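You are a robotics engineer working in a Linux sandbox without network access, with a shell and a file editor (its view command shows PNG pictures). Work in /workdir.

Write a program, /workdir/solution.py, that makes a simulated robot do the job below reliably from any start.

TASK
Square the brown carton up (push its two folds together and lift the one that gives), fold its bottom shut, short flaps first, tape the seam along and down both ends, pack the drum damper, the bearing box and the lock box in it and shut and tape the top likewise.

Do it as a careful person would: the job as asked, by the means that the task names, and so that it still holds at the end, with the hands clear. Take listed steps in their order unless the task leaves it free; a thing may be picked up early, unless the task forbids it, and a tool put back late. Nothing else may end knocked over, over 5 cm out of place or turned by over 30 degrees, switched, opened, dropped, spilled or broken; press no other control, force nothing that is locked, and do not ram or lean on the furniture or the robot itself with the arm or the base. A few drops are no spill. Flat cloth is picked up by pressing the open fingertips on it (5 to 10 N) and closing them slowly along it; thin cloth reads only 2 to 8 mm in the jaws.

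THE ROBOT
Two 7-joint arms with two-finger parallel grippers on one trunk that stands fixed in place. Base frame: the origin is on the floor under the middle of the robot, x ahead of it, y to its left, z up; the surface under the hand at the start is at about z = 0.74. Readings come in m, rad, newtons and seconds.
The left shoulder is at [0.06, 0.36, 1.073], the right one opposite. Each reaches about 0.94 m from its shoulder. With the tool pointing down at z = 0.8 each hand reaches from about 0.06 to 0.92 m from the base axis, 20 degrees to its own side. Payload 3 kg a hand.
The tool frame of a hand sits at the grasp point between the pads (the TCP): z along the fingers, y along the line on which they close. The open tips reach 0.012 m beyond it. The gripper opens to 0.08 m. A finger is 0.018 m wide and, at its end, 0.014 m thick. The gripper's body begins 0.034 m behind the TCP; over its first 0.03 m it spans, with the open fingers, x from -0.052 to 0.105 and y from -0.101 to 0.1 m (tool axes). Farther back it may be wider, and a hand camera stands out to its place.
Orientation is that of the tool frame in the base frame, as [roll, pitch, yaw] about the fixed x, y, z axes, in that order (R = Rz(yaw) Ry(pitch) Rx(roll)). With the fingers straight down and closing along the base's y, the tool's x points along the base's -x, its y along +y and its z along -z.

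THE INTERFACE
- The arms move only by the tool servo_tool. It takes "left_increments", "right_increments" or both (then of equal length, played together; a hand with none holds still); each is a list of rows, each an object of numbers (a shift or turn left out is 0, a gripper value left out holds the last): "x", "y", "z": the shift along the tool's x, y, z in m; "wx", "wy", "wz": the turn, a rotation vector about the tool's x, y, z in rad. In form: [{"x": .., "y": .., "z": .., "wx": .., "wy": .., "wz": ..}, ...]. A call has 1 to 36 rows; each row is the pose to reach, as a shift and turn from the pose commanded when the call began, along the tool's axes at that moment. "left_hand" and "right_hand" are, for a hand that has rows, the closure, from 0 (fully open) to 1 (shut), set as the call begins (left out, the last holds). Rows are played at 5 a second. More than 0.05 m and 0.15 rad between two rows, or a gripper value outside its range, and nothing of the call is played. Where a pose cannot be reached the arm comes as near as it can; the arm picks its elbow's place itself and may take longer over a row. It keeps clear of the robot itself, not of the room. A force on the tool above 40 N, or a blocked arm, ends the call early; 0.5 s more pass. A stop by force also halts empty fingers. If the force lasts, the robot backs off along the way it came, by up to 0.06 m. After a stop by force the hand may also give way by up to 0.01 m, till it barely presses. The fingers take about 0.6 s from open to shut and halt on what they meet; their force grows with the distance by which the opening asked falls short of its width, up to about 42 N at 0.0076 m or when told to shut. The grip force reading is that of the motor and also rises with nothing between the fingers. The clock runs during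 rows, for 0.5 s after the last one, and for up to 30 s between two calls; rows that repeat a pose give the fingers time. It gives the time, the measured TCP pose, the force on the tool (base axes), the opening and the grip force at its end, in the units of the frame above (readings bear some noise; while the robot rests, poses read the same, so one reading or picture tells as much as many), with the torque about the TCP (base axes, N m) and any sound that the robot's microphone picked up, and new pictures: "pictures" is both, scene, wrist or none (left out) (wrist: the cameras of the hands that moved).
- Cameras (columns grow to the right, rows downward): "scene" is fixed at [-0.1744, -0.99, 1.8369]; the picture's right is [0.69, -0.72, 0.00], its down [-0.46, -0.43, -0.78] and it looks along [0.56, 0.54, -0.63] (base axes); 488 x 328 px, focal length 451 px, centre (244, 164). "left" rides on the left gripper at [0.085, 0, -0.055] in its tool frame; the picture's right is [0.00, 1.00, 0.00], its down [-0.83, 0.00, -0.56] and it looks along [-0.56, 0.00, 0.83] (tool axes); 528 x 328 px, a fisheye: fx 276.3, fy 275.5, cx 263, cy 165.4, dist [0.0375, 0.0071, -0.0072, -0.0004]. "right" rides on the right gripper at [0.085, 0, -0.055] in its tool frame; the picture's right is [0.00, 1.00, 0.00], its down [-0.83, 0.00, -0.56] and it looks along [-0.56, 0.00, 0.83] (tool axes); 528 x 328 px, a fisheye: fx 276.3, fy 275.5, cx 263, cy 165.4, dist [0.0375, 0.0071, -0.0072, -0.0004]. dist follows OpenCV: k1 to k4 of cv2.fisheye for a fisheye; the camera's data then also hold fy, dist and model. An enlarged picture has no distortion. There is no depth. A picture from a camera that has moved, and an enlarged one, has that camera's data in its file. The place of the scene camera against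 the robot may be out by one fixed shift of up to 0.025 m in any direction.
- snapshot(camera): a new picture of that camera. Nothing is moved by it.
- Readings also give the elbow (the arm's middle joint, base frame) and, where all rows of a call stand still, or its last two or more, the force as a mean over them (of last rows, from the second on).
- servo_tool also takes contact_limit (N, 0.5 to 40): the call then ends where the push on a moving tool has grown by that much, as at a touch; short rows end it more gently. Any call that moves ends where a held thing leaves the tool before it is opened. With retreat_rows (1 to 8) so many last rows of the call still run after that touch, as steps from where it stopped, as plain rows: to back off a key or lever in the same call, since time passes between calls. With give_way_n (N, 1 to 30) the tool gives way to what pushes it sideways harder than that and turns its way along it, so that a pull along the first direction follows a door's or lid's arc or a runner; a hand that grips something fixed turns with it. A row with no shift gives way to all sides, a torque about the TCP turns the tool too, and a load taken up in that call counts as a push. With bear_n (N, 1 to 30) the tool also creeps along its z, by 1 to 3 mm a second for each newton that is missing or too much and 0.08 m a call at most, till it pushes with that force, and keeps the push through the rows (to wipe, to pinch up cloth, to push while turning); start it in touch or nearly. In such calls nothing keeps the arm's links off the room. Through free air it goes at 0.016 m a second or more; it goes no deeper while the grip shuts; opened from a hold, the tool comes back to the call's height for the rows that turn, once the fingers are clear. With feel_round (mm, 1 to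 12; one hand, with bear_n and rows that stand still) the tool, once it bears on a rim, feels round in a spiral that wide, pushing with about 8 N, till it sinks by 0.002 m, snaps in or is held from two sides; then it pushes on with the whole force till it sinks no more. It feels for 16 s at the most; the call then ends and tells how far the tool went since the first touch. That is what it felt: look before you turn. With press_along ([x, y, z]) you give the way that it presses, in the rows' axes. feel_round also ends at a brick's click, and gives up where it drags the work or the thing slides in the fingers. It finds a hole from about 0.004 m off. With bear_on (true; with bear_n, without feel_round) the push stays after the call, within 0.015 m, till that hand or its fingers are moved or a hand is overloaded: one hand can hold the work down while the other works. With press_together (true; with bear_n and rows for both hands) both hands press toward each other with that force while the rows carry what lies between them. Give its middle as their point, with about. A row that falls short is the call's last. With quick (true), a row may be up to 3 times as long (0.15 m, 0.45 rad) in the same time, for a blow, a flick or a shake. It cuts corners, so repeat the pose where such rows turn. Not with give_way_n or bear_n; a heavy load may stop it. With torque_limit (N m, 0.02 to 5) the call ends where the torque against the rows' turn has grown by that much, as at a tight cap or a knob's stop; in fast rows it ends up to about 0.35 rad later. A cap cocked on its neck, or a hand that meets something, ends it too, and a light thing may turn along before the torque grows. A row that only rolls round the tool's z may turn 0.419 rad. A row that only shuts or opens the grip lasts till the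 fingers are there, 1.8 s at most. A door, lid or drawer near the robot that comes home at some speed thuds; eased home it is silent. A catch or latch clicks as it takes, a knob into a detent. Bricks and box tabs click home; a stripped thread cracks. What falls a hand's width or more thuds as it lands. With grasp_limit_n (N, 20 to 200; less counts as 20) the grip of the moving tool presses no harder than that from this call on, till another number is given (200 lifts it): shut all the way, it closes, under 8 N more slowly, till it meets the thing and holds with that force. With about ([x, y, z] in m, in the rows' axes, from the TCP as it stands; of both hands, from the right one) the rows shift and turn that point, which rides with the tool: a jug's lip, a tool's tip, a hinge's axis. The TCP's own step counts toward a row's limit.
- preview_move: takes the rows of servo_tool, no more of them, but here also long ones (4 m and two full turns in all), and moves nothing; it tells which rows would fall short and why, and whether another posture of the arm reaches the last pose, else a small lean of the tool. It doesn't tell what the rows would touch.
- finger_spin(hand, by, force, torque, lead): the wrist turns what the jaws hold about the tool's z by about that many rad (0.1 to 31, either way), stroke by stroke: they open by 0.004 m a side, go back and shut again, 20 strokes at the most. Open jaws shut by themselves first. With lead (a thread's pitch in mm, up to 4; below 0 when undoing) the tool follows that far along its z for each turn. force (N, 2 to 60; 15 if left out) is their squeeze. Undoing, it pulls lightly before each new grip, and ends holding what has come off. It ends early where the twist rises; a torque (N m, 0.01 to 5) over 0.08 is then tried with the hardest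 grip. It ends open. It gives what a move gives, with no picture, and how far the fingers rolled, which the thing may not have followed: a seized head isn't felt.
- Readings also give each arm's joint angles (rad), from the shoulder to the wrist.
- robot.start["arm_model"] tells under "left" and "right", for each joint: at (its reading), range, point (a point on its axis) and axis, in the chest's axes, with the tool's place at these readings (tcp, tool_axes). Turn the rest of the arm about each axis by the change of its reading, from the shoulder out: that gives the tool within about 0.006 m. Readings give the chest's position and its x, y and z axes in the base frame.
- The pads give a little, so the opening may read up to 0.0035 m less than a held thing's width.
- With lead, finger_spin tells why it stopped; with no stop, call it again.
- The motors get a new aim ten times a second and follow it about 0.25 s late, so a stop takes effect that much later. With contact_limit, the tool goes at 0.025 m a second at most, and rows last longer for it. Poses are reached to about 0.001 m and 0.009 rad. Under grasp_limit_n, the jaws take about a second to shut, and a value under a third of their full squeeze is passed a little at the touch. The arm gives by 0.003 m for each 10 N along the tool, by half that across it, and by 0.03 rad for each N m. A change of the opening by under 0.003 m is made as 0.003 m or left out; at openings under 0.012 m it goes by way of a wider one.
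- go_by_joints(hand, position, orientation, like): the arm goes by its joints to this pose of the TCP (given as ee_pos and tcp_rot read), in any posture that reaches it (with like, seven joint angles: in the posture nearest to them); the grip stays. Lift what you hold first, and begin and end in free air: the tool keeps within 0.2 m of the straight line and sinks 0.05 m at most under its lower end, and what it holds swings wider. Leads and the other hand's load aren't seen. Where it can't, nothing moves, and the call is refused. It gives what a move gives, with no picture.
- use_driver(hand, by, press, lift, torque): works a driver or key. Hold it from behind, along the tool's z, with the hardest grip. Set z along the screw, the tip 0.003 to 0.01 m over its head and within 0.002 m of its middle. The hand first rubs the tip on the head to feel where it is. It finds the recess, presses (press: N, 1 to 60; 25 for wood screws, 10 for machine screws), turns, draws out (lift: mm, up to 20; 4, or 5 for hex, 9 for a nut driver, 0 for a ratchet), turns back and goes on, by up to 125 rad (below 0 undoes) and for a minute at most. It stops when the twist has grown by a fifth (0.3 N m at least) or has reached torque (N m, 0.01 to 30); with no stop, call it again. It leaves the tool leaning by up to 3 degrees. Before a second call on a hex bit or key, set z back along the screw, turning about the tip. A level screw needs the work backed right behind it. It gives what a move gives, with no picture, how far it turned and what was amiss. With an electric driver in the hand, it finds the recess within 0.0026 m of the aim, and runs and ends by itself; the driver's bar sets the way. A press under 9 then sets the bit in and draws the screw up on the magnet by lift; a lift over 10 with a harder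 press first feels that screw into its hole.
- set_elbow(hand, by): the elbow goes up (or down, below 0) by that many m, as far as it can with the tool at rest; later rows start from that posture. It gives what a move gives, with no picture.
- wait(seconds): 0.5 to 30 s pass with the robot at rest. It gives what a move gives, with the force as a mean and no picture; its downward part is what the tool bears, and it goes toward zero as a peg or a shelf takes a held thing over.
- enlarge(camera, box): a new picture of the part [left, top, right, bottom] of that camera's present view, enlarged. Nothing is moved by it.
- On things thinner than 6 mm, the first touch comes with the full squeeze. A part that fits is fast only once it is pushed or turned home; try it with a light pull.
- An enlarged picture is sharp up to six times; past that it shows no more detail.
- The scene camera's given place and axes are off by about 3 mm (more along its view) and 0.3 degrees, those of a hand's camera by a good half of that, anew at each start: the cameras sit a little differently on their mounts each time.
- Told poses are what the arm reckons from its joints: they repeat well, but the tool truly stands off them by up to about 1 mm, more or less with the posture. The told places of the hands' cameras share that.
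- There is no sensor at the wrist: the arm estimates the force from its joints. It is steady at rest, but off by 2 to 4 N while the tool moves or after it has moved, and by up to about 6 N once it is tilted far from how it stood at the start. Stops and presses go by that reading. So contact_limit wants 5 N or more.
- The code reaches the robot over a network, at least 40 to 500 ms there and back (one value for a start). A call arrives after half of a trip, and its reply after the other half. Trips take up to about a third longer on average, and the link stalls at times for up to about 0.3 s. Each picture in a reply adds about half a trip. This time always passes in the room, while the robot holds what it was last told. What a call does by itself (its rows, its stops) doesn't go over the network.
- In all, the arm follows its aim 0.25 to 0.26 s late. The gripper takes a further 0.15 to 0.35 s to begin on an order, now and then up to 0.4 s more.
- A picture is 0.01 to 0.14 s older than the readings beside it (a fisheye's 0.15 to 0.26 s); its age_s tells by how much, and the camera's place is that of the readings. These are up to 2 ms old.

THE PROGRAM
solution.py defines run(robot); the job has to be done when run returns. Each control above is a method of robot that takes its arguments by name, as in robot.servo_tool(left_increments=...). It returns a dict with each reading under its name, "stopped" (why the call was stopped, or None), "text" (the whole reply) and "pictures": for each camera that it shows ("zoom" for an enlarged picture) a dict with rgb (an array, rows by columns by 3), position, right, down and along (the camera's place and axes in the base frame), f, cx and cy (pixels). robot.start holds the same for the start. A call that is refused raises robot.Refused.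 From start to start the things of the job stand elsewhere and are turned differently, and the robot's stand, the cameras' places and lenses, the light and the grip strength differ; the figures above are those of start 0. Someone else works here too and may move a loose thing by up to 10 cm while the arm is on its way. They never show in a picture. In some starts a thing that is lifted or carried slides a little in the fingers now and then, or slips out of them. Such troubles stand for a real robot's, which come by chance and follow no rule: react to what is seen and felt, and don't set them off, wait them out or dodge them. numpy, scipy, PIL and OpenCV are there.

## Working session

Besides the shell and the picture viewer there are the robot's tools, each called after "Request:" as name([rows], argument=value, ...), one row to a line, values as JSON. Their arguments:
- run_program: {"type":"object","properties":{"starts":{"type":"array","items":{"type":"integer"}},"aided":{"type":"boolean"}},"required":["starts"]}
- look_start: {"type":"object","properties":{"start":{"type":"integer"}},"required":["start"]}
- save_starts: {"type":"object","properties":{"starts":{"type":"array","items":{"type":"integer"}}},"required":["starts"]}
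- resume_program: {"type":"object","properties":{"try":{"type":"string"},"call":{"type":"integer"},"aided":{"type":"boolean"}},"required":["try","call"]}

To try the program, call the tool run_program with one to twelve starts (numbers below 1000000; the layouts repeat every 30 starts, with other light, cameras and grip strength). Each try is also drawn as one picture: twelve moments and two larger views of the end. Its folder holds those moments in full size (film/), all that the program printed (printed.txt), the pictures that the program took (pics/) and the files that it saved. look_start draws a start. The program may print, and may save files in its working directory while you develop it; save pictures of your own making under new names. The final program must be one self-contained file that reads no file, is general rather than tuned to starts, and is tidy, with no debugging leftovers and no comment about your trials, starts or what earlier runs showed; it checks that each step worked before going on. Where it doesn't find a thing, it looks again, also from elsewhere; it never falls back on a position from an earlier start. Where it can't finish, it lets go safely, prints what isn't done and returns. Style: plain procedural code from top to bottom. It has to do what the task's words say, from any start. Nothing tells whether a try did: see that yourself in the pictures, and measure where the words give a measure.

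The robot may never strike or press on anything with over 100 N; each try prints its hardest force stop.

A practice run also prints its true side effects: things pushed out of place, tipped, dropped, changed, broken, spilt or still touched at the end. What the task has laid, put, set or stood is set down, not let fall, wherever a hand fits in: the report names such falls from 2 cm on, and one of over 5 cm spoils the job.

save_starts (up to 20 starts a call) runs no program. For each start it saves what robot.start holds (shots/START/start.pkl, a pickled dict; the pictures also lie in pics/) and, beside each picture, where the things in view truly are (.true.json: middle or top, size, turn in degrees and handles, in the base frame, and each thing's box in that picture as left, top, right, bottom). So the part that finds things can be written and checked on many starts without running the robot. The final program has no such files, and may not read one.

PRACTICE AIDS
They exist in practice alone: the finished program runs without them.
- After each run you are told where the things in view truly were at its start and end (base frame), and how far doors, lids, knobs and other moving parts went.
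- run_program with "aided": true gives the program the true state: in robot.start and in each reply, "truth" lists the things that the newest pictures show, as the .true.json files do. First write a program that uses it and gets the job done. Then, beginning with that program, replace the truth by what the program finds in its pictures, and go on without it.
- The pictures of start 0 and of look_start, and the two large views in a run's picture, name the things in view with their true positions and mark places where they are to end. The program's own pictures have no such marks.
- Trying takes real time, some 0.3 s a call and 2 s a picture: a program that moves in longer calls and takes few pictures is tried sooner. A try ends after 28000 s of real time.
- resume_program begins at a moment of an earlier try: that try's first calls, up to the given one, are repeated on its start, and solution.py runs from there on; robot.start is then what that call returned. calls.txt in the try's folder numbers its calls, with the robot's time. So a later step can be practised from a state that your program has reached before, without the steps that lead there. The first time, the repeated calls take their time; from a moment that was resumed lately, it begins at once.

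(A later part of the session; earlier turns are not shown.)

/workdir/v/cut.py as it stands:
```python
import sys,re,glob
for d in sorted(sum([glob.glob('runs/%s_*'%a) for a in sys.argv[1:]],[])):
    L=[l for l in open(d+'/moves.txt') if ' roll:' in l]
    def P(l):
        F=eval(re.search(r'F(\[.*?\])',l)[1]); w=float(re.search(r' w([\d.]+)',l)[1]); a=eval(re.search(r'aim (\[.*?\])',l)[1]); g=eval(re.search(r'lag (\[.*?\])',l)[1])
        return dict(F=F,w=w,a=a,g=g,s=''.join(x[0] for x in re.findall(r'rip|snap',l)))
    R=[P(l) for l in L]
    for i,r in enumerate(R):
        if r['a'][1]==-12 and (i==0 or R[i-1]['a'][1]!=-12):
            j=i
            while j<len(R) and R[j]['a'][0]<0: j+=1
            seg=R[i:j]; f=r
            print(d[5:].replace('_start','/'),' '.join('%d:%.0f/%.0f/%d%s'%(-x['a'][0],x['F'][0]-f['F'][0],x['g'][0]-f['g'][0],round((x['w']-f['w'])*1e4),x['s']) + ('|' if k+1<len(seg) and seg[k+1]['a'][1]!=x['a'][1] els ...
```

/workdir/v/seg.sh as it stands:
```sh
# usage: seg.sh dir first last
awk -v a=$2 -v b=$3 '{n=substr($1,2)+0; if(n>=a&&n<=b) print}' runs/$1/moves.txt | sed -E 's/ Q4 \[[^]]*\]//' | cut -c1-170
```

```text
truly, at the start (base frame, m): brown carton middle [0.695, -0.17, 0.742], turned -105.0 degrees; drum damper middle [0.747, 0.044, 0.753], turned -24.0 degrees; brown carton inside top [0.652, -0.158, 0.818], turned -105.0 degrees; bearing box middle [0.67, 0.167, 0.752], turned -118.0 degrees; lock box middle [0.835, 0.206, 0.759], turned -10.0 degrees; brown carton back bottom flap middle [0.572, -0.292, 0.751], turned to 0.0 degrees (shut 90.0, open 0.0); brown carton front bottom flap middle [0.609, -0.147, 0.742], turned to 0.0 degrees (shut 90.0, open 0.0); brown carton left bottom flap middle [0.621, -0.119,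 0.748], turned to 0.0 degrees (shut 90.0, open 0.0); brown carton right bottom flap middle [0.568, -0.323, 0.744], turned to -0.0 degrees (shut 90.0, open 0.0); brown carton back wall middle [0.658, -0.315, 0.751], turned to 178.0 degrees (shut 90.0, open 0.0); brown carton left wall middle [0.703, -0.14, 0.748], turned to 2.0 degrees (shut 90.0, open 0.0); brown carton back top flap middle [0.744, -0.337, 0.751], turned to 0.0 degrees (shut 90.0, open 0.0); brown carton front top flap middle [0.781, -0.192, 0.742], turned to 0.0 degrees (shut 90.0, open 0.0); brown carton left top flap middle [0.785, -0.162, 0.748], turned to 0.0 degrees (shut 90.0, open 0.0)
truly, at the end (base frame, m): brown carton middle [0.655, -0.005, 0.792], turned 0.0 degrees; brown carton back top flap middle [0.661, -0.12, 0.843], turned to 89.9 degrees (shut 90.0, open 0.0); brown carton front top flap middle [0.655, -0.043, 0.843], turned to 90.2 degrees (shut 90.0, open 0.0); brown carton left top flap middle [0.589, -0.08, 0.839], turned to 89.9 degrees (shut 90.0, open 0.0); brown carton back wall middle [0.661, -0.158, 0.792], turned to 92.2 degrees (shut 90.0, open 0.0); brown carton right top flap middle [0.726, -0.082, 0.839], turned to 89.9 degrees (shut 90.0, open 0.0); brown carton left wall middle [0.551, -0.082, 0.792], turned to 87.8 degrees (shut 90.0, open 0.0); brown carton right wall middle [0.765, -0.081, 0.792], turned to 87.8 degrees (shut 90.0, open 0.0)
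truly, parts that move: brown carton back bottom flap turns from 90 (shut) to 0 (open) degrees: 0 at the start, 0 to 90.3 on the way, 90 at the end; brown carton front bottom flap turns from 90 (shut) to 0 (open) degrees: 0 at the start, 0 to 90.3 on the way, 90 at the end; brown carton left bottom flap turns from 90 (shut) to 0 (open) degrees: 0 at the start, 0 to 118.1 on the way, 89.7 at the end; brown carton right bottom flap turns from 90 (shut) to 0 (open) degrees: -0 at the start, -0 to 120.7 on the way, 89.7 at the end; brown carton back wall turns from 90 (shut) to 0 (open) degrees: 178 at the start, 45 to 178 on the way, 92.2 at the end; brown carton left wall turns from 90 (shut) to 0 (open) degrees: 2 at the start, 2 to 135 on the way, 87.8 at the end; brown carton back top flap turns from 90 (shut) to 0 (open) degrees: 0 at the start, -131.6 to 90.3 on the way, 89.9 at the end; brown carton front top flap turns from 90 (shut) to 0 (open) degrees: 0 at the start, -130.1 to 90.3 on the way, 90.2 at the end
The carton is packed and taped at the bottom and the top.

start 125: the program ran to its end; ended at 840 s after 384 calls; force stops 0; side effects: drum damper was let fall 3 cm into its place; bearing box was let fall 3 cm into its place; picture: runs/079_start125/film.png
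truly, at the start (base frame, m): brown carton middle [0.701, -0.161, 0.742], turned -85.0 degrees; drum damper middle [0.727, 0.02, 0.753], turned -15.0 degrees; brown carton inside top [0.656, -0.165, 0.818], turned -85.0 degrees; bearing box middle [0.594, 0.164, 0.752], turned -100.0 degrees; lock box middle [0.716, 0.246, 0.759], turned 17.0 degrees; brown carton back bottom flap middle [0.625, -0.318, 0.751], turned to 0.0 degrees (shut 90.0, open 0.0); brown carton right bottom flap middle [0.632, -0.348, 0.744], turned to -0.0 degrees (shut 90.0, open 0.0); brown carton front bottom flap middle [0.612, -0.169, 0.742], turned to 0.0 degrees (shut 90.0, open 0.0); brown carton left bottom flap middle [0.614, -0.139, 0.748], turned to 0.0 degrees (shut 90.0, open 0.0); brown carton back wall middle [0.714, -0.311, 0.751], turned to 178.0 degrees (shut 90.0, open 0.0); brown carton right wall middle [0.717, -0.341, 0.744], turned to 2.0 degrees (shut 90.0, open 0.0); brown carton left wall middle [0.698, -0.131, 0.748], turned to 2.0 degrees (shut 90.0, open 0.0); brown carton back top flap middle [0.802, -0.303, 0.751], turned to 0.0 degrees (shut 90.0, open 0.0); brown carton right top flap middle [0.801, -0.333, 0.744], turned to -0.0 degrees (shut 90.0, open 0.0); brown carton front top flap middle [0.789, -0.154, 0.742], turned to 0.0 degrees (shut 90.0, open 0.0); brown carton left top flap middle [0.783, -0.124, 0.748], turned to 0.0 degrees (shut 90.0, open 0.0)
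truly, at the end (base frame, m): brown carton middle [0.66, -0.004, 0.792], turned -4.0 degrees; brown carton back top flap middle [0.659, -0.12, 0.843], turned to 89.8 degrees (shut 90.0, open 0.0); brown carton front top flap middle [0.658, -0.042, 0.843], turned to 90.1 degrees (shut 90.0, open 0.0); brown carton left top flap middle [0.59, -0.075, 0.839], turned to 89.8 degrees (shut 90.0, open 0.0); brown carton back wall middle [0.657, -0.158, 0.792], turned to 92.5 degrees (shut 90.0, open 0.0); brown carton right top flap middle [0.727, -0.087, 0.839], turned to 89.8 degrees (shut 90.0, open 0.0); brown carton left wall middle [0.552, -0.074, 0.792], turned to 87.5 degrees (shut 90.0, open 0.0); brown carton right wall middle [0.765, -0.088, 0.792], turned to 87.5 degrees (shut 90.0, open 0.0); red tape gun middle [0.773, -0.509, 0.769], turned 26.0 degrees
truly, parts that move: brown carton back bottom flap turns from 90 (shut) to 0 (open) degrees: 0 at the start, -0.2 to 90.1 on the way, 90 at the end; brown carton right bottom flap turns from 90 (shut) to 0 (open) degrees: -0 at the start, -0 to 119 on the way, 89.7 at the end; brown carton front bottom flap turns from 90 (shut) to 0 (open) degrees: 0 at the start, 0 to 90.3 on the way, 90 at the end; brown carton left bottom flap turns from 90 (shut) to 0 (open) degrees: 0 at the start, 0 to 117.4 on the way, 89.7 at the end; brown carton back wall turns from 90 (shut) to 0 (open) degrees: 178 at the start, 45 to 178 on the way, 92.5 at the end; brown carton right wall turns from 90 (shut) to 0 (open) degrees: 2 at the start, 2 to 135 on the way, 87.5 at the end; brown carton left wall turns from 90 (shut) to 0 (open) degrees: 2 at the start, 2 to 135 on the way, 87.5 at the end; brown carton back top flap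 turns from 90 (shut) to 0 (open) degrees: 0 at the start, -132.1 to 90.2 on the way, 89.8 at the end
The carton is packed and taped at the bottom and the top.

start 126: the program ran to its end; ended at 834 s after 367 calls; force stops 0; side effects: bearing box was let fall 4 cm into its place; lock box was let fall 2 cm into its place; picture: runs/079_start126/film.png
truly, at the start (base frame, m): brown carton middle [0.692, -0.172, 0.742], turned -63.0 degrees; drum damper middle [0.761, 0.059, 0.753], turned -41.0 degrees; brown carton inside top [0.653, -0.192, 0.818], turned -63.0 degrees; bearing box middle [0.61, 0.147, 0.752], turned -84.0 degrees; lock box middle [0.791, 0.185, 0.759], turned -11.0 degrees; brown carton front bottom flap middle [0.613, -0.212, 0.742], turned to 0.0 degrees (shut 90.0, open 0.0); brown carton left bottom flap middle [0.603, -0.183, 0.748], turned to 0.0 degrees (shut 90.0, open 0.0); brown carton back bottom flap middle [0.68, -0.346, 0.751], turned to 0.0 degrees (shut 90.0, open 0.0); brown carton left wall middle [0.679, -0.145, 0.748], turned to 2.0 degrees (shut 90.0, open 0.0); brown carton back wall middle [0.759, -0.306, 0.751], turned to 178.0 degrees (shut 90.0, open 0.0); brown carton left top flap middle [0.755, -0.107, 0.748], turned to 0.0 degrees (shut 90.0, open 0.0); brown carton front top flap middle [0.772, -0.133, 0.742], turned to 0.0 degrees (shut 90.0, open 0.0); brown carton back top flap middle [0.839, -0.267, 0.751], turned to 0.0 degrees (shut 90.0, open 0.0); red tape gun middle [0.762, -0.5, 0.769], turned 6.0 degrees
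truly, at the end (base frame, m): brown carton middle [0.66, 0.002, 0.792], turned -2.0 degrees; brown carton back top flap middle [0.661, -0.113, 0.843], turned to 89.9 degrees (shut 90.0, open 0.0); brown carton front top flap middle [0.658, -0.036, 0.843], turned to 90.1 degrees (shut 90.0, open 0.0); brown carton left top flap middle [0.591, -0.071, 0.839], turned to 89.8 degrees (shut 90.0, open 0.0); brown carton back wall middle [0.66, -0.151, 0.792], turned to 92.3 degrees (shut 90.0, open 0.0); brown carton right top flap middle [0.728, -0.078, 0.839], turned to 89.8 degrees (shut 90.0, open 0.0); brown carton left wall middle [0.553, -0.071, 0.792], turned to 87.7 degrees (shut 90.0, open 0.0); brown carton right wall middle [0.767, -0.078, 0.792], turned to 87.7 degrees (shut 90.0, open 0.0); red tape gun middle [0.768, -0.5, 0.769], turned 7.0 degrees
truly, parts that move: brown carton front bottom flap turns from 90 (shut) to 0 (open) degrees: 0 at the start, 0 to 90.3 on the way, 90 at the end; brown carton left bottom flap turns from 90 (shut) to 0 (open) degrees: 0 at the start, 0 to 118.5 on the way, 89.7 at the end; brown carton back bottom flap turns from 90 (shut) to 0 (open) degrees: 0 at the start, -0.3 to 90.2 on the way, 90 at the end; brown carton left wall turns from 90 (shut) to 0 (open) degrees: 2 at the start, 2 to 135 on the way, 87.7 at the end; brown carton back wall turns from 90 (shut) to 0 (open) degrees: 178 at the start, 45 to 178 on the way, 92.3 at the end; brown carton left top flap turns from 90 (shut) to 0 (open) degrees: 0 at the start, 0 to 90 on the way, 89.8 at the end; brown carton front top flap turns from 90 (shut) to 0 (open) degrees: 0 at the start, -130.4 to 90.3 on the way, 90.1 at the end; brown carton back top flap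 turns from 90 (shut) to 0 (open) degrees: 0 at the start, -131.5 to 90.3 on the way, 89.9 at the end
The carton is packed and taped at the bottom and the top.

start 127: the program ran to its end; ended at 854 s after 404 calls; force stops 0; side effects: bearing box was let fall 4 cm into its place; lock box was let fall 2 cm into its place; picture: runs/079_start127/film.png
truly, at the start (base frame, m): brown carton middle [0.699, -0.174, 0.742], turned -110.0 degrees; drum damper middle [0.707, 0.069, 0.753], turned -24.0 degrees; brown carton inside top [0.657, -0.159, 0.818], turned -110.0 degrees; bearing box middle [0.623, 0.185, 0.752], turned -77.0 degrees; lock box middle [0.796, 0.164, 0.759], turned -8.0 degrees; brown carton back bottom flap middle [0.565, -0.285, 0.751], turned to 0.0 degrees (shut 90.0, open 0.0); brown carton right bottom flap middle [0.558, -0.315, 0.744], turned to -0.0 degrees (shut 90.0, open 0.0); brown carton back wall middle [0.648, -0.315, 0.751], turned to 178.0 degrees (shut 90.0, open 0.0); brown carton right wall middle [0.638, -0.344, 0.744], turned to 2.0 degrees (shut 90.0, open 0.0); brown carton back top flap middle [0.732, -0.345, 0.751], turned to 0.0 degrees (shut 90.0, open 0.0); brown carton right top flap middle [0.718, -0.372, 0.744], turned to -0.0 degrees (shut 90.0, open 0.0); brown carton front bottom flap middle [0.616, -0.144, 0.742], turned to 0.0 degrees (shut 90.0, open 0.0); brown carton left bottom flap middle [0.63, -0.117, 0.748], turned to 0.0 degrees (shut 90.0, open 0.0); brown carton left wall middle [0.71, -0.146, 0.748], turned to 2.0 degrees (shut 90.0, open 0.0); brown carton front top flap middle [0.783, -0.205, 0.742], turned to 0.0 degrees (shut 90.0, open 0.0); brown carton left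 top flap middle [0.789, -0.175, 0.748], turned to 0.0 degrees (shut 90.0, open 0.0)
truly, at the end (base frame, m): brown carton middle [0.658, -0.006, 0.792], turned -5.0 degrees; brown carton back top flap middle [0.653, -0.122, 0.843], turned to 89.9 degrees (shut 90.0, open 0.0); brown carton front top flap middle [0.654, -0.044, 0.843], turned to 90.1 degrees (shut 90.0, open 0.0); brown carton left top flap middle [0.585, -0.075, 0.839], turned to 89.8 degrees (shut 90.0, open 0.0); brown carton back wall middle [0.65, -0.16, 0.792], turned to 92.5 degrees (shut 90.0, open 0.0); brown carton right top flap middle [0.722, -0.091, 0.839], turned to 89.8 degrees (shut 90.0, open 0.0); brown carton left wall middle [0.547, -0.073, 0.792], turned to 87.5 degrees (shut 90.0, open 0.0); brown carton right wall middle [0.76, -0.093, 0.792], turned to 87.5 degrees (shut 90.0, open 0.0)
truly, parts that move: brown carton back bottom flap turns from 90 (shut) to 0 (open) degrees: 0 at the start, -0.4 to 90 on the way, 90 at the end; brown carton right bottom flap turns from 90 (shut) to 0 (open) degrees: -0 at the start, -0 to 119.1 on the way, 89.7 at the end; brown carton back wall turns from 90 (shut) to 0 (open) degrees: 178 at the start, 45 to 178 on the way, 92.5 at the end; brown carton right wall turns from 90 (shut) to 0 (open) degrees: 2 at the start, 2 to 135 on the way, 87.5 at the end; brown carton back top flap turns from 90 (shut) to 0 (open) degrees: 0 at the start, -134 to 90.3 on the way, 89.9 at the end; brown carton right top flap turns from 90 (shut) to 0 (open) degrees: -0 at the start, -0 to 90 on the way, 89.8 at the end; brown carton front bottom flap turns from 90 (shut) to 0 (open) degrees: 0 at the start, 0 to 90.3 on the way, 90 at the end;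 brown carton left bottom flap turns from 90 (shut) to 0 (open) degrees: 0 at the start, 0 to 118.6 on the way, 89.7 at the end
The carton is packed and taped at the bottom and the top.

start 128: the program ran to its end; ended at 785 s after 384 calls; force stops 0; side effects: drum damper was let fall 2 cm into its place; bearing box was let fall 3 cm into its place; picture: runs/079_start128/film.png
truly, at the start (base frame, m): brown carton middle [0.707, -0.172, 0.742], turned -88.0 degrees; drum damper middle [0.737, 0.04, 0.753], turned -4.0 degrees; brown carton inside top [0.663, -0.173, 0.818], turned -88.0 degrees; bearing box middle [0.603, 0.171, 0.752], turned -49.0 degrees; lock box middle [0.724, 0.192, 0.759], turned -20.0 degrees; brown carton front bottom flap middle [0.618, -0.175, 0.742], turned to 0.0 degrees (shut 90.0, open 0.0); brown carton left bottom flap middle [0.622, -0.145, 0.748], turned to 0.0 degrees (shut 90.0, open 0.0); brown carton back bottom flap middle [0.623, -0.325, 0.751], turned to 0.0 degrees (shut 90.0, open 0.0); brown carton left wall middle [0.706, -0.142, 0.748], turned to 2.0 degrees (shut 90.0, open 0.0); brown carton back wall middle [0.712, -0.322, 0.751], turned to 178.0 degrees (shut 90.0, open 0.0); brown carton left top flap middle [0.791, -0.14, 0.748], turned to 0.0 degrees (shut 90.0, open 0.0); brown carton front top flap middle [0.796, -0.17, 0.742], turned to 0.0 degrees (shut 90.0, open 0.0); brown carton back top flap middle [0.8, -0.319, 0.751], turned to 0.0 degrees (shut 90.0, open 0.0)
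truly, at the end (base frame, m): brown carton middle [0.656, -0.003, 0.792], turned -2.0 degrees; brown carton front top flap middle [0.655, -0.041, 0.843], turned to 90.1 degrees (shut 90.0, open 0.0); brown carton back top flap middle [0.659, -0.119, 0.843], turned to 89.9 degrees (shut 90.0, open 0.0); brown carton left top flap middle [0.588, -0.076, 0.839], turned to 89.8 degrees (shut 90.0, open 0.0); brown carton back wall middle [0.657, -0.157, 0.792], turned to 92.5 degrees (shut 90.0, open 0.0); brown carton right top flap middle [0.725, -0.084, 0.839], turned to 89.8 degrees (shut 90.0, open 0.0); brown carton left wall middle [0.55, -0.076, 0.792], turned to 87.5 degrees (shut 90.0, open 0.0); brown carton right wall middle [0.764, -0.084, 0.792], turned to 87.5 degrees (shut 90.0, open 0.0)
truly, parts that move: brown carton front bottom flap turns from 90 (shut) to 0 (open) degrees: 0 at the start, 0 to 90.3 on the way, 90 at the end; brown carton left bottom flap turns from 90 (shut) to 0 (open) degrees: 0 at the start, 0 to 117.3 on the way, 89.7 at the end; brown carton back bottom flap turns from 90 (shut) to 0 (open) degrees: 0 at the start, -0.3 to 90 on the way, 90 at the end; brown carton left wall turns from 90 (shut) to 0 (open) degrees: 2 at the start, 2 to 133.3 on the way, 87.5 at the end; brown carton back wall turns from 90 (shut) to 0 (open) degrees: 178 at the start, 46.7 to 178 on the way, 92.5 at the end; brown carton left top flap turns from 90 (shut) to 0 (open) degrees: 0 at the start, 0 to 90 on the way, 89.8 at the end; brown carton front top flap turns from 90 (shut) to 0 (open) degrees: 0 at the start, -128 to 90.3 on the way, 90.1 at the end; brown carton back top flap turns from 90 (shut) to 0 (open) degrees: 0 at the start,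 -131.9 to 90.3 on the way, 89.9 at the end
The carton is packed and taped at the bottom and the top.

start 129: the program ran to its end; ended at 810 s after 364 calls; force stops 0; side effects: bearing box was let fall 4 cm into its place; picture: runs/079_start129/film.png
truly, at the start (base frame, m): brown carton middle [0.706, -0.126, 0.742], turned -93.0 degrees; drum damper middle [0.781, 0.052, 0.753], turned 9.0 degrees; brown carton inside top [0.661, -0.124, 0.818], turned -93.0 degrees; bearing box middle [0.628, 0.182, 0.752], turned -91.0 degrees; lock box middle [0.726, 0.237, 0.759], turned -10.0 degrees; brown carton back bottom flap middle [0.61, -0.272, 0.751], turned to 0.0 degrees (shut 90.0, open 0.0); brown carton front bottom flap middle [0.617, -0.122, 0.742], turned to 0.0 degrees (shut 90.0, open 0.0); brown carton left bottom flap middle [0.622, -0.092, 0.748], turned to 0.0 degrees (shut 90.0, open 0.0); brown carton back wall middle [0.699, -0.276, 0.751], turned to 178.0 degrees (shut 90.0, open 0.0); brown carton left wall middle [0.707, -0.096, 0.748], turned to 2.0 degrees (shut 90.0, open 0.0); brown carton back top flap middle [0.788, -0.28, 0.751], turned to 0.0 degrees (shut 90.0, open 0.0); brown carton front top flap middle [0.794, -0.13, 0.742], turned to 0.0 degrees (shut 90.0, open 0.0); brown carton left top flap middle [0.792, -0.1, 0.748], turned to 0.0 degrees (shut 90.0, open 0.0)
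truly, at the end (base frame, m): brown carton middle [0.659, -0.001, 0.792], turned -1.0 degrees; brown carton front top flap middle [0.659, -0.039, 0.843], turned to 90.2 degrees (shut 90.0, open 0.0); brown carton back top flap middle [0.662, -0.116, 0.843], turned to 89.9 degrees (shut 90.0, open 0.0); brown carton left top flap middle [0.592, -0.075, 0.839], turned to 89.9 degrees (shut 90.0, open 0.0); brown carton back wall middle [0.661, -0.155, 0.792], turned to 91.8 degrees (shut 90.0, open 0.0); brown carton right top flap middle [0.729, -0.08, 0.839], turned to 89.9 degrees (shut 90.0, open 0.0); brown carton left wall middle [0.553, -0.076, 0.792], turned to 88.2 degrees (shut 90.0, open 0.0); brown carton right wall middle [0.767, -0.08, 0.792], turned to 88.2 degrees (shut 90.0, open 0.0)
truly, parts that move: brown carton back bottom flap turns from 90 (shut) to 0 (open) degrees: 0 at the start, -0.1 to 90.3 on the way, 90 at the end; brown carton front bottom flap turns from 90 (shut) to 0 (open) degrees: 0 at the start, 0 to 90.3 on the way, 90 at the end; brown carton left bottom flap turns from 90 (shut) to 0 (open) degrees: 0 at the start, 0 to 118.3 on the way, 89.7 at the end; brown carton back wall turns from 90 (shut) to 0 (open) degrees: 178 at the start, 45 to 178 on the way, 91.8 at the end; brown carton left wall turns from 90 (shut) to 0 (open) degrees: 2 at the start, 2 to 135 on the way, 88.2 at the end; brown carton back top flap turns from 90 (shut) to 0 (open) degrees: 0 at the start, -129.5 to 90.3 on the way, 89.9 at the end; brown carton front top flap turns from 90 (shut) to 0 (open) degrees: 0 at the start, -131.6 to 90.3 on the way, 90.2 at the end; brown carton left top flap turns from 90 (shut) to 0 (open) degrees: 0 at the start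, 0 to 90 on the way, 89.9 at the end
The carton is packed and taped at the bottom and the top.

start 130: the program ran to its end; ended at 856 s after 424 calls; force stops 0; side effects: drum damper was let fall 2 cm into its place; picture: runs/079_start130/film.png
truly, at the start (base frame, m): brown carton middle [0.722, -0.097, 0.742], turned -112.0 degrees; drum damper middle [0.742, 0.062, 0.753], turned -6.0 degrees; brown carton inside top [0.68, -0.08, 0.818], turned -112.0 degrees; bearing box middle [0.603, 0.097, 0.752], turned -89.0 degrees; lock box middle [0.688, 0.233, 0.759], turned -33.0 degrees; brown carton back bottom flap middle [0.582, -0.201, 0.751], turned to 0.0 degrees (shut 90.0, open 0.0); brown carton right bottom flap middle [0.574, -0.231, 0.744], turned to -0.0 degrees (shut 90.0, open 0.0); brown carton back wall middle [0.664, -0.235, 0.751], turned to 178.0 degrees (shut 90.0, open 0.0); brown carton front bottom flap middle [0.639, -0.063, 0.742], turned to 0.0 degrees (shut 90.0, open 0.0); brown carton back top flap middle [0.747, -0.269, 0.751], turned to 0.0 degrees (shut 90.0, open 0.0); brown carton left bottom flap middle [0.655, -0.037, 0.748], turned to 0.0 degrees (shut 90.0, open 0.0); brown carton left wall middle [0.733, -0.069, 0.748], turned to 2.0 degrees (shut 90.0, open 0.0); brown carton front top flap middle [0.804, -0.131, 0.742], turned to 0.0 degrees (shut 90.0, open 0.0); brown carton left top flap middle [0.812, -0.101, 0.748], turned to 0.0 degrees (shut 90.0, open 0.0); red tape gun middle [0.731, -0.562, 0.769], turned 17.0 degrees
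truly, at the end (base frame, m): brown carton middle [0.657, -0.002, 0.792], turned -3.0 degrees; brown carton front top flap middle [0.655, -0.04, 0.843], turned to 90.2 degrees (shut 90.0, open 0.0); brown carton back top flap middle [0.657, -0.117, 0.843], turned to 89.9 degrees (shut 90.0, open 0.0); brown carton left top flap middle [0.588, -0.074, 0.839], turned to 89.8 degrees (shut 90.0, open 0.0); brown carton back wall middle [0.656, -0.156, 0.792], turned to 92.3 degrees (shut 90.0, open 0.0); brown carton right top flap middle [0.725, -0.083, 0.839], turned to 89.8 degrees (shut 90.0, open 0.0); brown carton left wall middle [0.55, -0.074, 0.792], turned to 87.7 degrees (shut 90.0, open 0.0); brown carton right wall middle [0.763, -0.084, 0.792], turned to 87.7 degrees (shut 90.0, open 0.0); red tape gun middle [0.732, -0.551, 0.769], turned 20.0 degrees
truly, parts that move: brown carton back bottom flap turns from 90 (shut) to 0 (open) degrees: 0 at the start, -0.1 to 90.3 on the way, 90 at the end; brown carton right bottom flap turns from 90 (shut) to 0 (open) degrees: -0 at the start, -0 to 117.4 on the way, 89.7 at the end; brown carton back wall turns from 90 (shut) to 0 (open) degrees: 178 at the start, 45 to 178 on the way, 92.3 at the end; brown carton front bottom flap turns from 90 (shut) to 0 (open) degrees: 0 at the start, 0 to 90.3 on the way, 90 at the end; brown carton back top flap turns from 90 (shut) to 0 (open) degrees: 0 at the start, -128.4 to 90.2 on the way, 89.9 at the end; brown carton left bottom flap turns from 90 (shut) to 0 (open) degrees: 0 at the start, 0 to 120.5 on the way, 89.7 at the end; brown carton left wall turns from 90 (shut) to 0 (open) degrees: 2 at the start, 2 to 135 on the way, 87.7 at the end; brown carton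 front top flap turns from 90 (shut) to 0 (open) degrees: 0 at the start, -131.8 to 90.3 on the way, 90.2 at the end
Folding the flaps anew: a hand was held up (stopped in row 7 (left hand): the force on the tool changed by as much as was asked; the commanded pose now lies on the row's line, as far along as the tool got).
The carton is packed and taped at the bottom and the top.

start 131: the program ran to its end; ended at 957 s after 430 calls; force stops 0; side effects: drum damper was let fall 3 cm into its place; picture: runs/079_start131/film.png
truly, at the start (base frame, m): brown carton middle [0.717, -0.159, 0.742], turned -111.0 degrees; drum damper middle [0.785, 0.017, 0.753], turned -6.0 degrees; brown carton inside top [0.676, -0.143, 0.818], turned -111.0 degrees; bearing box middle [0.704, 0.188, 0.752], turned -74.0 degrees; lock box middle [0.861, 0.112, 0.759], turned -16.0 degrees; brown carton back bottom flap middle [0.581, -0.268, 0.751], turned to 0.0 degrees (shut 90.0, open 0.0); brown carton right bottom flap middle [0.574, -0.297, 0.744], turned to -0.0 degrees (shut 90.0, open 0.0); brown carton front bottom flap middle [0.634, -0.127, 0.742], turned to 0.0 degrees (shut 90.0, open 0.0); brown carton back wall middle [0.664, -0.299, 0.751], turned to 178.0 degrees (shut 90.0, open 0.0); brown carton left bottom flap middle [0.648, -0.101, 0.748], turned to 0.0 degrees (shut 90.0, open 0.0); brown carton left wall middle [0.728, -0.131, 0.748], turned to 2.0 degrees (shut 90.0, open 0.0); brown carton back top flap middle [0.748, -0.33, 0.751], turned to 0.0 degrees (shut 90.0, open 0.0); brown carton front top flap middle [0.8, -0.19, 0.742], turned to 0.0 degrees (shut 90.0, open 0.0); brown carton left top flap middle [0.807, -0.161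, 0.748], turned to 0.0 degrees (shut 90.0, open 0.0)
truly, at the end (base frame, m): brown carton middle [0.658, 0.016, 0.793], turned -3.0 degrees; drum damper middle [0.655, -0.095, 0.761], turned -12.0 degrees; brown carton inside top [0.653, -0.061, 0.748], turned -3.0 degrees; bearing box middle [0.664, 0.048, 0.752], turned -3.0 degrees; lock box middle [0.719, 0.393, 0.759], turned 1.0 degrees; brown carton back top flap middle [0.648, -0.174, 0.855], turned to -72.3 degrees (shut 90.0, open 0.0); brown carton left top flap middle [0.547, -0.055, 0.878], turned to 0.0 degrees (shut 90.0, open 0.0); brown carton right top flap middle [0.761, -0.068, 0.878], turned to 0.0 degrees (shut 90.0, open 0.0); brown carton back wall middle [0.651, -0.138, 0.792], turned to 90.9 degrees (shut 90.0, open 0.0); brown carton left wall middle [0.547, -0.055, 0.793], turned to 89.1 degrees (shut 90.0, open 0.0); brown carton front top flap middle [0.66, 0.052, 0.854], turned to -73.5 degrees (shut 90.0, open 0.0); brown carton right wall middle [0.761, -0.068, 0.793], turned to 89.1 degrees (shut 90.0, open 0.0)
truly, parts that move: brown carton back bottom flap turns from 90 (shut) to 0 (open) degrees: 0 at the start, -0.2 to 90.2 on the way, 89.8 at the end; brown carton right bottom flap turns from 90 (shut) to 0 (open) degrees: -0 at the start, -0 to 117.7 on the way, 89.8 at the end; brown carton front bottom flap turns from 90 (shut) to 0 (open) degrees: 0 at the start, 0 to 90.3 on the way, 90.1 at the end; brown carton back wall turns from 90 (shut) to 0 (open) degrees: 178 at the start, 45 to 178 on the way, 90.9 at the end; brown carton left bottom flap turns from 90 (shut) to 0 (open) degrees: 0 at the start, 0 to 119.2 on the way, 89.8 at the end; brown carton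 left wall turns from 90 (shut) to 0 (open) degrees: 2 at the start, 2 to 135 on the way, 89.1 at the end; brown carton back top flap turns from 90 (shut) to 0 (open) degrees: 0 at the start, -131.2 to 11.4 on the way, -72.3 at the end; brown carton front top flap turns from 90 (shut) to 0 (open) degrees: 0 at the start, -133.6 to 2.7 on the way, -73.5 at the end
Folding the flaps anew: a hand was held up (stopped in row 7 (left hand): the force on the tool changed by as much as was asked; the commanded pose now lies on the row's line, as far along as the tool got).
Stopped: the bearing box could not be moved aside. Not done: packing the bearing box; packing the lock box; folding the top shut; taping the top.

start 132: the program ran to its end; ended at 754 s after 375 calls; force stops 0; side effects: drum damper was let fall 3 cm into its place; bearing box was let fall 4 cm into its place; lock box was let fall 2 cm into its place; picture: runs/079_start132/film.png
truly, at the start (base frame, m): brown carton middle [0.734, -0.173, 0.742], turned -83.0 degrees; drum damper middle [0.674, 0.031, 0.753], turned 7.0 degrees; brown carton inside top [0.69, -0.178, 0.818], turned -83.0 degrees; bearing box middle [0.631, 0.163, 0.752], turned -90.0 degrees; lock box middle [0.899, 0.088, 0.759], turned -24.0 degrees; brown carton back bottom flap middle [0.663, -0.332, 0.751], turned to 0.0 degrees (shut 90.0, open 0.0); brown carton right bottom flap middle [0.67, -0.362, 0.744], turned to -0.0 degrees (shut 90.0, open 0.0); brown carton back wall middle [0.751, -0.322, 0.751], turned to 178.0 degrees (shut 90.0, open 0.0); brown carton right wall middle [0.755, -0.352, 0.744], turned to 2.0 degrees (shut 90.0, open 0.0); brown carton front bottom flap middle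 [0.646, -0.183, 0.742], turned to 0.0 degrees (shut 90.0, open 0.0); brown carton left bottom flap middle [0.646, -0.153, 0.748], turned to 0.0 degrees (shut 90.0, open 0.0); red tape gun middle [0.773, -0.562, 0.769], turned -6.0 degrees; brown carton back top flap middle [0.84, -0.312, 0.751], turned to 0.0 degrees (shut 90.0, open 0.0); brown carton left wall middle [0.731, -0.143, 0.748], turned to 2.0 degrees (shut 90.0, open 0.0); brown carton left top flap middle [0.815, -0.133, 0.748], turned to 0.0 degrees (shut 90.0, open 0.0); brown carton front top flap middle [0.822, -0.163, 0.742], turned to 0.0 degrees (shut 90.0, open 0.0)
truly, at the end (base frame, m): brown carton middle [0.665, -0.004, 0.792], turned -3.0 degrees; brown carton back top flap middle [0.665, -0.12, 0.843], turned to 89.9 degrees (shut 90.0, open 0.0); brown carton front top flap middle [0.663, -0.043, 0.843], turned to 90.1 degrees (shut 90.0, open 0.0); brown carton left top flap middle [0.595, -0.076, 0.839], turned to 89.8 degrees (shut 90.0, open 0.0); brown carton back wall middle [0.663, -0.158, 0.792], turned to 92.4 degrees (shut 90.0, open 0.0); brown carton right top flap middle [0.732, -0.086, 0.839], turned to 89.8 degrees (shut 90.0, open 0.0); brown carton left wall middle [0.557, -0.076, 0.792], turned to 87.6 degrees (shut 90.0, open 0.0); brown carton right wall middle [0.77, -0.087, 0.792], turned to 87.6 degrees (shut 90.0, open 0.0)
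truly, parts that move: brown carton back bottom flap turns from 90 (shut) to 0 (open) degrees: 0 at the start, 0 to 90.1 on the way, 90 at the end; brown carton right bottom flap turns from 90 (shut) to 0 (open) degrees: -0 at the start, -0 to 120.1 on the way, 89.7 at the end; brown carton back wall turns from 90 (shut) to 0 (open) degrees: 178 at the start, 45 to 178 on the way, 92.4 at the end; brown carton right wall turns from 90 (shut) to 0 (open) degrees: 2 at the start, 2 to 135 on the way, 87.6 at the end; brown carton front bottom flap turns from 90 (shut) to 0 (open) degrees: 0 at the start, 0 to 90.3 on the way, 90 at the end; brown carton left bottom flap turns from 90 (shut) to 0 (open) degrees: 0 at the start, 0 to 118.6 on the way, 89.7 at the end; brown carton back top flap turns from 90 (shut) to 0 (open) degrees: 0 at the start, -131.3 to 90.3 on the way, 89.9 at the end; brown carton left wall turns from 90 (shut) to 0 (open) degrees: 2 at the start, 2 to 135 on the way, 87.6 at the end
The carton is packed and taped at the bottom and the top.
```

```bash
cd /workdir; python3 v/cut.py 079 | cut -c5-150; grep "tape #" runs/079*/seen.txt | sed -E 's/runs.079_start//; s/.seen.txt: +tape//'; sed -n '/== packing the bearing/,$p' runs/079_start131/seen.txt | cut -c1-210 | head -24
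```

```text
120 124:-1/0/0 122:-2/-0/0 120:-3/-1/0 118:-4/-1/0r| 117:-5/-0/0r| 116:-5/-1/0r 121:-1/1/0 121:-5/-1/0s 121:-5/-1/0
120 124:-1/-0/0 122:-4/-2/0 120:-6/-3/0r| 117:-6/-4/0r| 116:-6/-4/0rsr 121:1/0/0 121:-4/-3/0s 121:-4/-3/0
122 124:-3/-1/0r| 117:-6/-2/0r| 116:-6/-2/0r 121:0/1/0 121:-4/-1/0s 121:-3/-1/0
122 124:-3/-1/0 122:-6/-2/0r| 117:-6/-3/0r| 116:-7/-4/0r 121:-2/-0/0 121:-2/-2/0s 121:-2/-1/0
123 124:-1/-0/0 122:-4/-1/0r| 117:-6/-2/0r| 116:-7/-2/0r 121:-1/1/0 121:-2/-0/0s 121:-2/-0/0
123 124:-1/-0/0 122:-4/-2/0r| 117:-7/-3/0r| 116:-7/-4/0rsr 121:-1/0/0 121:-5/-2/2s 121:-4/-1/2
124 124:0/1/0 122:-2/-0/0 120:-5/-1/0r| 117:-6/-2/0r| 116:-6/-2/0r 121:1/1/0 121:-6/-2/0s 121:-5/-2/0
124 124:-4/-1/0 122:-6/-2/0r| 117:-8/-3/0r| 116:-8/-4/0rsr 121:-1/0/0 121:-5/-3/0s 121:-5/-3/0
125 124:-0/1/0 122:0/1/0 120:-0/1/0 118:-4/0/0 116:-6/-1/0r| 117:-8/-1/0r| 116:-8/-1/0r 121:-0/1/0 121:-3/-0/0s 121:-3/-0/0
125 124:-2/0/0 122:-4/-0/0 120:-7/-1/0r| 117:-7/-2/0r| 116:-8/-3/0rsr 121:-2/1/0 121:-3/-1/0s 121:-4/-1/0
126 124:-2/-1/0 122:-3/-1/0r| 117:-6/-2/0r| 116:-7/-2/0r 121:0/1/0 121:-3/-1/0s 121:-3/-1/0
126 124:-1/-0/0 122:-3/-1/0r| 117:-5/-2/0r| 116:-7/-3/0rsr 121:0/1/0 121:-4/-1/0s 121:-3/-1/0
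127 124:-0/0/0 122:-3/-1/0r| 117:-5/-2/0r| 116:-8/-2/0r 121:-2/0/0 121:-5/-1/0s 121:-4/-1/0
127 124:-1/0/0 122:-4/-2/0r| 117:-8/-3/0r| 116:-9/-3/0rsr 121:-1/0/0 121:-6/-2/0s 121:-4/-2/0
128 124:-2/0/0 122:-3/-0/0 120:-5/-1/0 118:-7/-2/0r| 117:-7/-2/0r| 116:-7/-2/0r 121:0/1/0 121:-5/-2/0s 121:-5/-2/0
128 124:1/0/0 122:-4/-1/0 120:-6/-2/0r| 117:-6/-2/0r| 116:-7/-2/0r 121:-1/1/0 121:-3/-1/0s 121:-2/-1/0
129 124:-1/-0/0 122:-5/-1/0r| 117:-5/-2/0r| 116:-7/-2/0r 121:-0/1/0 121:-4/-1/0s 121:-4/-1/0
129 124:-2/-2/0r| 117:-6/-3/0r| 116:-6/-3/0rsr 121:-0/1/0 121:-2/-1/0s 121:-2/-1/0
130 124:-4/-1/3r| 117:-5/-2/3r| 116:-8/-2/3r 121:-0/1/3 121:-3/-1/3s 121:-3/-1/3
130 124:-3/-1/0 122:-5/-2/0r| 117:-7/-3/3r| 116:-7/-3/3rsr 121:-0/0/3 121:-4/-2/3s 121:-3/-2/3
131 124:-3/-2/0r| 117:-6/-2/0r| 116:-6/-3/0r 121:-1/-0/0 121:0/-0/0s 121:0/-0/0
132 124:-4/-1/3r| 117:-5/-2/3r| 116:-4/-1/3r 121:1/1/3 121:-5/-1/3s 121:-4/-1/3
132 124:1/-1/0 122:-3/-2/0 120:-5/-3/3r| 117:-6/-3/3r| 116:-6/-4/3r 121:0/-0/3 121:-6/-2/3s 121:-5/-2/3
120 #184 True ###############............. ###############............. 
120 #367 True #########################... ##########################.. 
122 #188 True #.###############........... ###############............. 
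122 #406 True ############################ ##########################.. 
123 #189 True .###############............ ##############.............. 
123 #370 True .##########################. #########################... 
124 #175 True ###############............. ###############............. 
124 #356 True ##########################.. ##########################.. 
125 #202 True ################............ ##############.............. 
125 #384 True ###########################. ##########################.. 
126 #185 True .###############............ ##############.............. 
126 #367 True ###########################. ##########################.. 
127 #199 True ###############............. ###############............. 
127 #404 True ##########################.. ##########################.. 
128 #202 True .################........... ###############............. 
128 #384 True ############################ ##########################.. 
129 #185 True ###############............. ################............ 
129 #364 True ##########################.. ############################ 
130 #241 True ###############............. ###############............. 
130 #424 True ##########################.. ###########################. 
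131 #250 True ################............ ###############............. 
132 #195 True .###############............ ###############............. 
132 #375 True ###########################. ##########################.. 
== packing the bearing box #299 t712
   part #303 bearing box true [0.72, 0.211] 0 err [0.1, -0.7] mm -0.3 deg
  ! #307 ['lower_into_carton:1135', 'pack:1150'] stopped in row 16 (left hand): the held thing left the tool; the commanded pose is now the measured one
   carton #311 [0.6542, -0.0613] yaw -3.4 shear -0.02 long [-74.0, -72.0] dz 0.0004 tip 0.3 short [0.0, 0.0] other [90.1, 89.8, 89.8, 89.8] | SEEN [0.6549, -0.0619] yaw -3.9 shear -0.02 long [-74.0, -74.0]
   inside #314 bearing box False ([0.002, 0.11, -0.091], -3.0, 180) seen False
   part #319 bearing box ([0.664, 0.048], -3) | None
   part #323 bearing box true [0.664, 0.048] -3 err [-2.2, -3.7] mm -3.3 deg
   part #328 bearing box ([0.664, 0.048], -3) | None
   part #334 bearing box ([0.664, 0.048], -3) | None
   part #338 bearing box true [0.664, 0.048] -3 err [-2.2, -3.2] mm -3.3 deg
   part #343 bearing box ([0.664, 0.048], -3) | None
   part #349 bearing box ([0.664, 0.048], -3) | None
   part #353 bearing box true [0.664, 0.048] -3 err [-2.1, -2.6] mm -3.3 deg
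   part #358 bearing box ([0.664, 0.048], -3) | None
   part #364 bearing box ([0.664, 0.048], -3) | None
   part #368 bearing box true [0.664, 0.048] -3 err [-2.3, -2.5] mm -3.2 deg
   part #373 bearing box ([0.664, 0.048], -3) | None
   part #379 bearing box ([0.664, 0.048], -3) | None
   part #383 bearing box true [0.664, 0.048] -3 err [-1.7, -3.4] mm -0.8 deg
   part #388 bearing box ([0.664, 0.048], -3) | None
   part #394 bearing box ([0.664, 0.048], -3) | None
   part #398 bearing box true [0.664, 0.048] -3 err [-1.8, -2.9] mm -3.3 deg
   part #403 bearing box ([0.664, 0.048], -3) | None
   part #409 bearing box ([0.664, 0.048], -3) | None
```

```bash
cd /workdir; for s in 130 131; do n=$(grep -m1 "  ! .*fold_long" runs/079_start$s/seen.txt | sed -E 's/.*#([0-9]+).*/\1/'); echo == $s $n; grep "carton #" runs/079_start$s/seen.txt | awk -v n=$n '{c=substr($2,2)+0; if (c>n-25 && c<n+12) print}' | cut -c1-220; bash v/seg.sh 079_start$s $((n-7)) $((n+1)) | cut -c1-150; done; echo; grep -l "fold_long" runs/0[67]*/seen.txt | tr '\n' ' '; grep -h "fold_long_flaps" runs/079_start12[0-5]/moves.txt | awk 'NR%6==4' | cut -c1-110 | head -12
```

```text
== 130
== finding the things
#1 t1 lift_to:249 r [0.5495, -0.2187, 1.0007] F[-0.0, -0.0, 0.0] w0.0800
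== clearing a place to work on
== squaring the carton up
== standing it bottom up
== folding the bottom shut
== taping the bottom
== turning the carton upright
== spreading the top flaps
== packing the drum damper
== packing the bearing box
== packing the lock box
== folding the top shut
== taping the top
== 131
== finding the things
#1 t1 lift_to:249 l [0.5354, 0.2118, 0.9996] F[-1.0, -2.0, 1.0] w0.0800 r [0.4884, -0.2219, 1.0] F[-2.0, 0.0, 1.0] w0.0800
== clearing a place to work on
== squaring the carton up
== standing it bottom up
== folding the bottom shut
== taping the bottom
== turning the carton upright
== spreading the top flaps
== packing the drum damper
== packing the bearing box

#105 t230 fold_long_flaps:1074 l [0.5896, -0.08, 0.9631] F[1.0, -1.0, -1.0] w0.0799
#287 t626 fold_long_flaps:1074 l [0.5832, -0.0844, 0.8891] F[1.0, 1.0, 1.0] w0.0799
#106 t206 fold_long_flaps:1074 l [0.5814, -0.0743, 0.9633] F[-1.0, -2.0, -1.0] w0.0801
#291 t575 fold_long_flaps:1074 l [0.5815, -0.0697, 0.8887] F[0.0, 0.0, 1.0] w0.0798
#106 t210 fold_long_flaps:1074 l [0.6009, -0.0779, 0.9631] F[-2.0, -0.0, 0.0] w0.0798
#291 t580 fold_long_flaps:1074 l [0.6031, -0.0768, 0.8887] F[-1.0, 2.0, 2.0] w0.0800
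#95 t190 fold_long_flaps:1074 l [0.586, -0.0785, 0.9627] F[0.0, 3.0, 1.0] w0.0800
#277 t556 fold_long_flaps:1074 l [0.5824, -0.0802, 0.8885] F[1.0, 4.0, 2.0] w0.0796
#121 t263 fold_long_flaps:1074 l [0.5852, -0.0782, 0.9632] F[2.0, 2.0, -1.0] w0.0800
#305 t670 fold_long_flaps:1074 l [0.5821, -0.0752, 0.8887] F[1.0, 2.0, 1.0] w0.0800
```

```bash
cd /workdir; for s in 130 131; do n=$(grep -m1 "fold_long_flaps.*stopped" runs/079_start$s/moves.txt | sed -E 's/^#([0-9]+).*/\1/'); echo == $s $n; grep "carton #" runs/079_start$s/seen.txt | awk -v n=$n '{c=substr($2,2)+0; if (c>n-22 && c<n+12) print}' | cut -c1-220; bash v/seg.sh 079_start$s $((n-7)) $((n+1)) | cut -c1-130; done; echo; grep -l "fold_long_flaps.*stopped" runs/0[67]*/moves.txt | tr '\n' ' '; ls -d runs/0[67]* | wc -l
```

```text
== 130 106
   carton #92 [0.6545, -0.08] yaw -0.1 shear 0.03 long [0.0, -0.0] dz -0.0002 tip 0.0 short [66.5, 64.6] other [1.1, 0.8, 0.0, -0.0] | SEEN [0.6557, -0.078] yaw -0.9 shear 0.03 long [0.0, 0.0]
   carton #113 [0.6528, -0.1221] yaw 2.3 shear 0.04 long [1.0, 1.0] dz -0.0002 tip 0.0 short [66.5, 64.7] other [1.0, -0.6, -0.0, -0.0] | SEEN [0.6543, -0.1216] yaw 2.6 shear 0.04 long [-3.0, 1.0]
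#99 t190 lift_to:249 r [0.6549, -0.1194, 1.0469] F[-0.0, 0.0, -1.0] w0.0800
#100 t192 fold_long_flap:1047 r [0.7045, -0.1991, 1.0566] F[-1.0, -0.0, -1.0] w0.0640
#101 t193 fold_long_flap:1048 r [0.7039, -0.1795, 1.0102] F[-1.0, -1.0, -0.0] w0.0640
#102 t199 fold_long_flap:1049 r [0.7081, -0.1197, 0.9462] F[-3.0, -8.0, 21.0] w0.0640
#103 t202 fold_long_flaps:1071 l [0.6586, -0.0024, 0.9802] F[-2.0, -2.0, 0.0] w0.0640
#104 t203 fold_long_flaps:1072 l [0.618, 0.0377, 1.0302] F[-1.0, -2.0, 1.0] w0.0640
#105 t207 fold_long_flaps:1073 l [0.5871, -0.0467, 1.031] F[1.0, -2.0, 4.0] w0.0800
#106 t211 fold_long_flaps:1074 l [0.5871, -0.0703, 0.976] F[0.0, -1.0, 9.0] w0.0800 stopped in row 7 (left hand): the force on the
#107 t212 back_off:254 l [0.5613, -0.0701, 1.0358] F[-2.0, -3.0, 4.0] w0.0800 r [0.7057, -0.1443, 1.0036] F[-1.0, 0.0, -1.0] w0.06
== 131 119
   carton #105 [0.6535, -0.057] yaw 0.1 shear 0.01 long [0.0, -0.0] dz -0.0002 tip 0.0 short [66.5, 65.6] other [1.1, 0.4, 0.0, -0.0] | SEEN [0.6545, -0.0576] yaw 0.0 shear -0.00 long [0.0, 0.0]
   carton #125 [0.656, -0.107] yaw 1.0 shear 0.02 long [5.0, 1.0] dz -0.0002 tip 0.0 short [66.5, 65.6] other [0.2, 2.7, 0.0, -0.0] | SEEN [0.6569, -0.106] yaw 0.8 shear 0.01 long [-3.0, -0.0]
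#112 t260 lift_to:249 r [0.6546, -0.1, 1.0468] F[0.0, 0.0, -0.0] w0.0800
#113 t263 fold_long_flap:1047 r [0.7044, -0.1785, 1.0575] F[-3.0, -0.0, 0.0] w0.0640
#114 t264 fold_long_flap:1048 r [0.7042, -0.1587, 1.0111] F[-3.0, 1.0, 0.0] w0.0640
#115 t271 fold_long_flap:1049 r [0.7076, -0.0993, 0.9464] F[-5.0, -5.0, 22.0] w0.0640
#116 t274 fold_long_flaps:1071 l [0.6541, 0.0184, 0.98] F[-3.0, -1.0, 2.0] w0.0640
#117 t275 fold_long_flaps:1072 l [0.6142, 0.0586, 1.029] F[-2.0, 0.0, 1.0] w0.0640
#118 t280 fold_long_flaps:1073 l [0.5823, -0.0268, 1.03] F[-1.0, 0.0, 4.0] w0.0800
#119 t284 fold_long_flaps:1074 l [0.5814, -0.0533, 0.9716] F[-3.0, 0.0, 6.0] w0.0800 stopped in row 7 (left hand): the force on th
#120 t286 back_off:254 l [0.556, -0.0527, 1.0312] F[-1.0, 1.0, 3.0] w0.0800 r [0.7071, -0.1275, 1.0028] F[-4.0, 1.0, -0.0] w0.0640

runs/079_start130/moves.txt runs/079_start131/moves.txt 70
```

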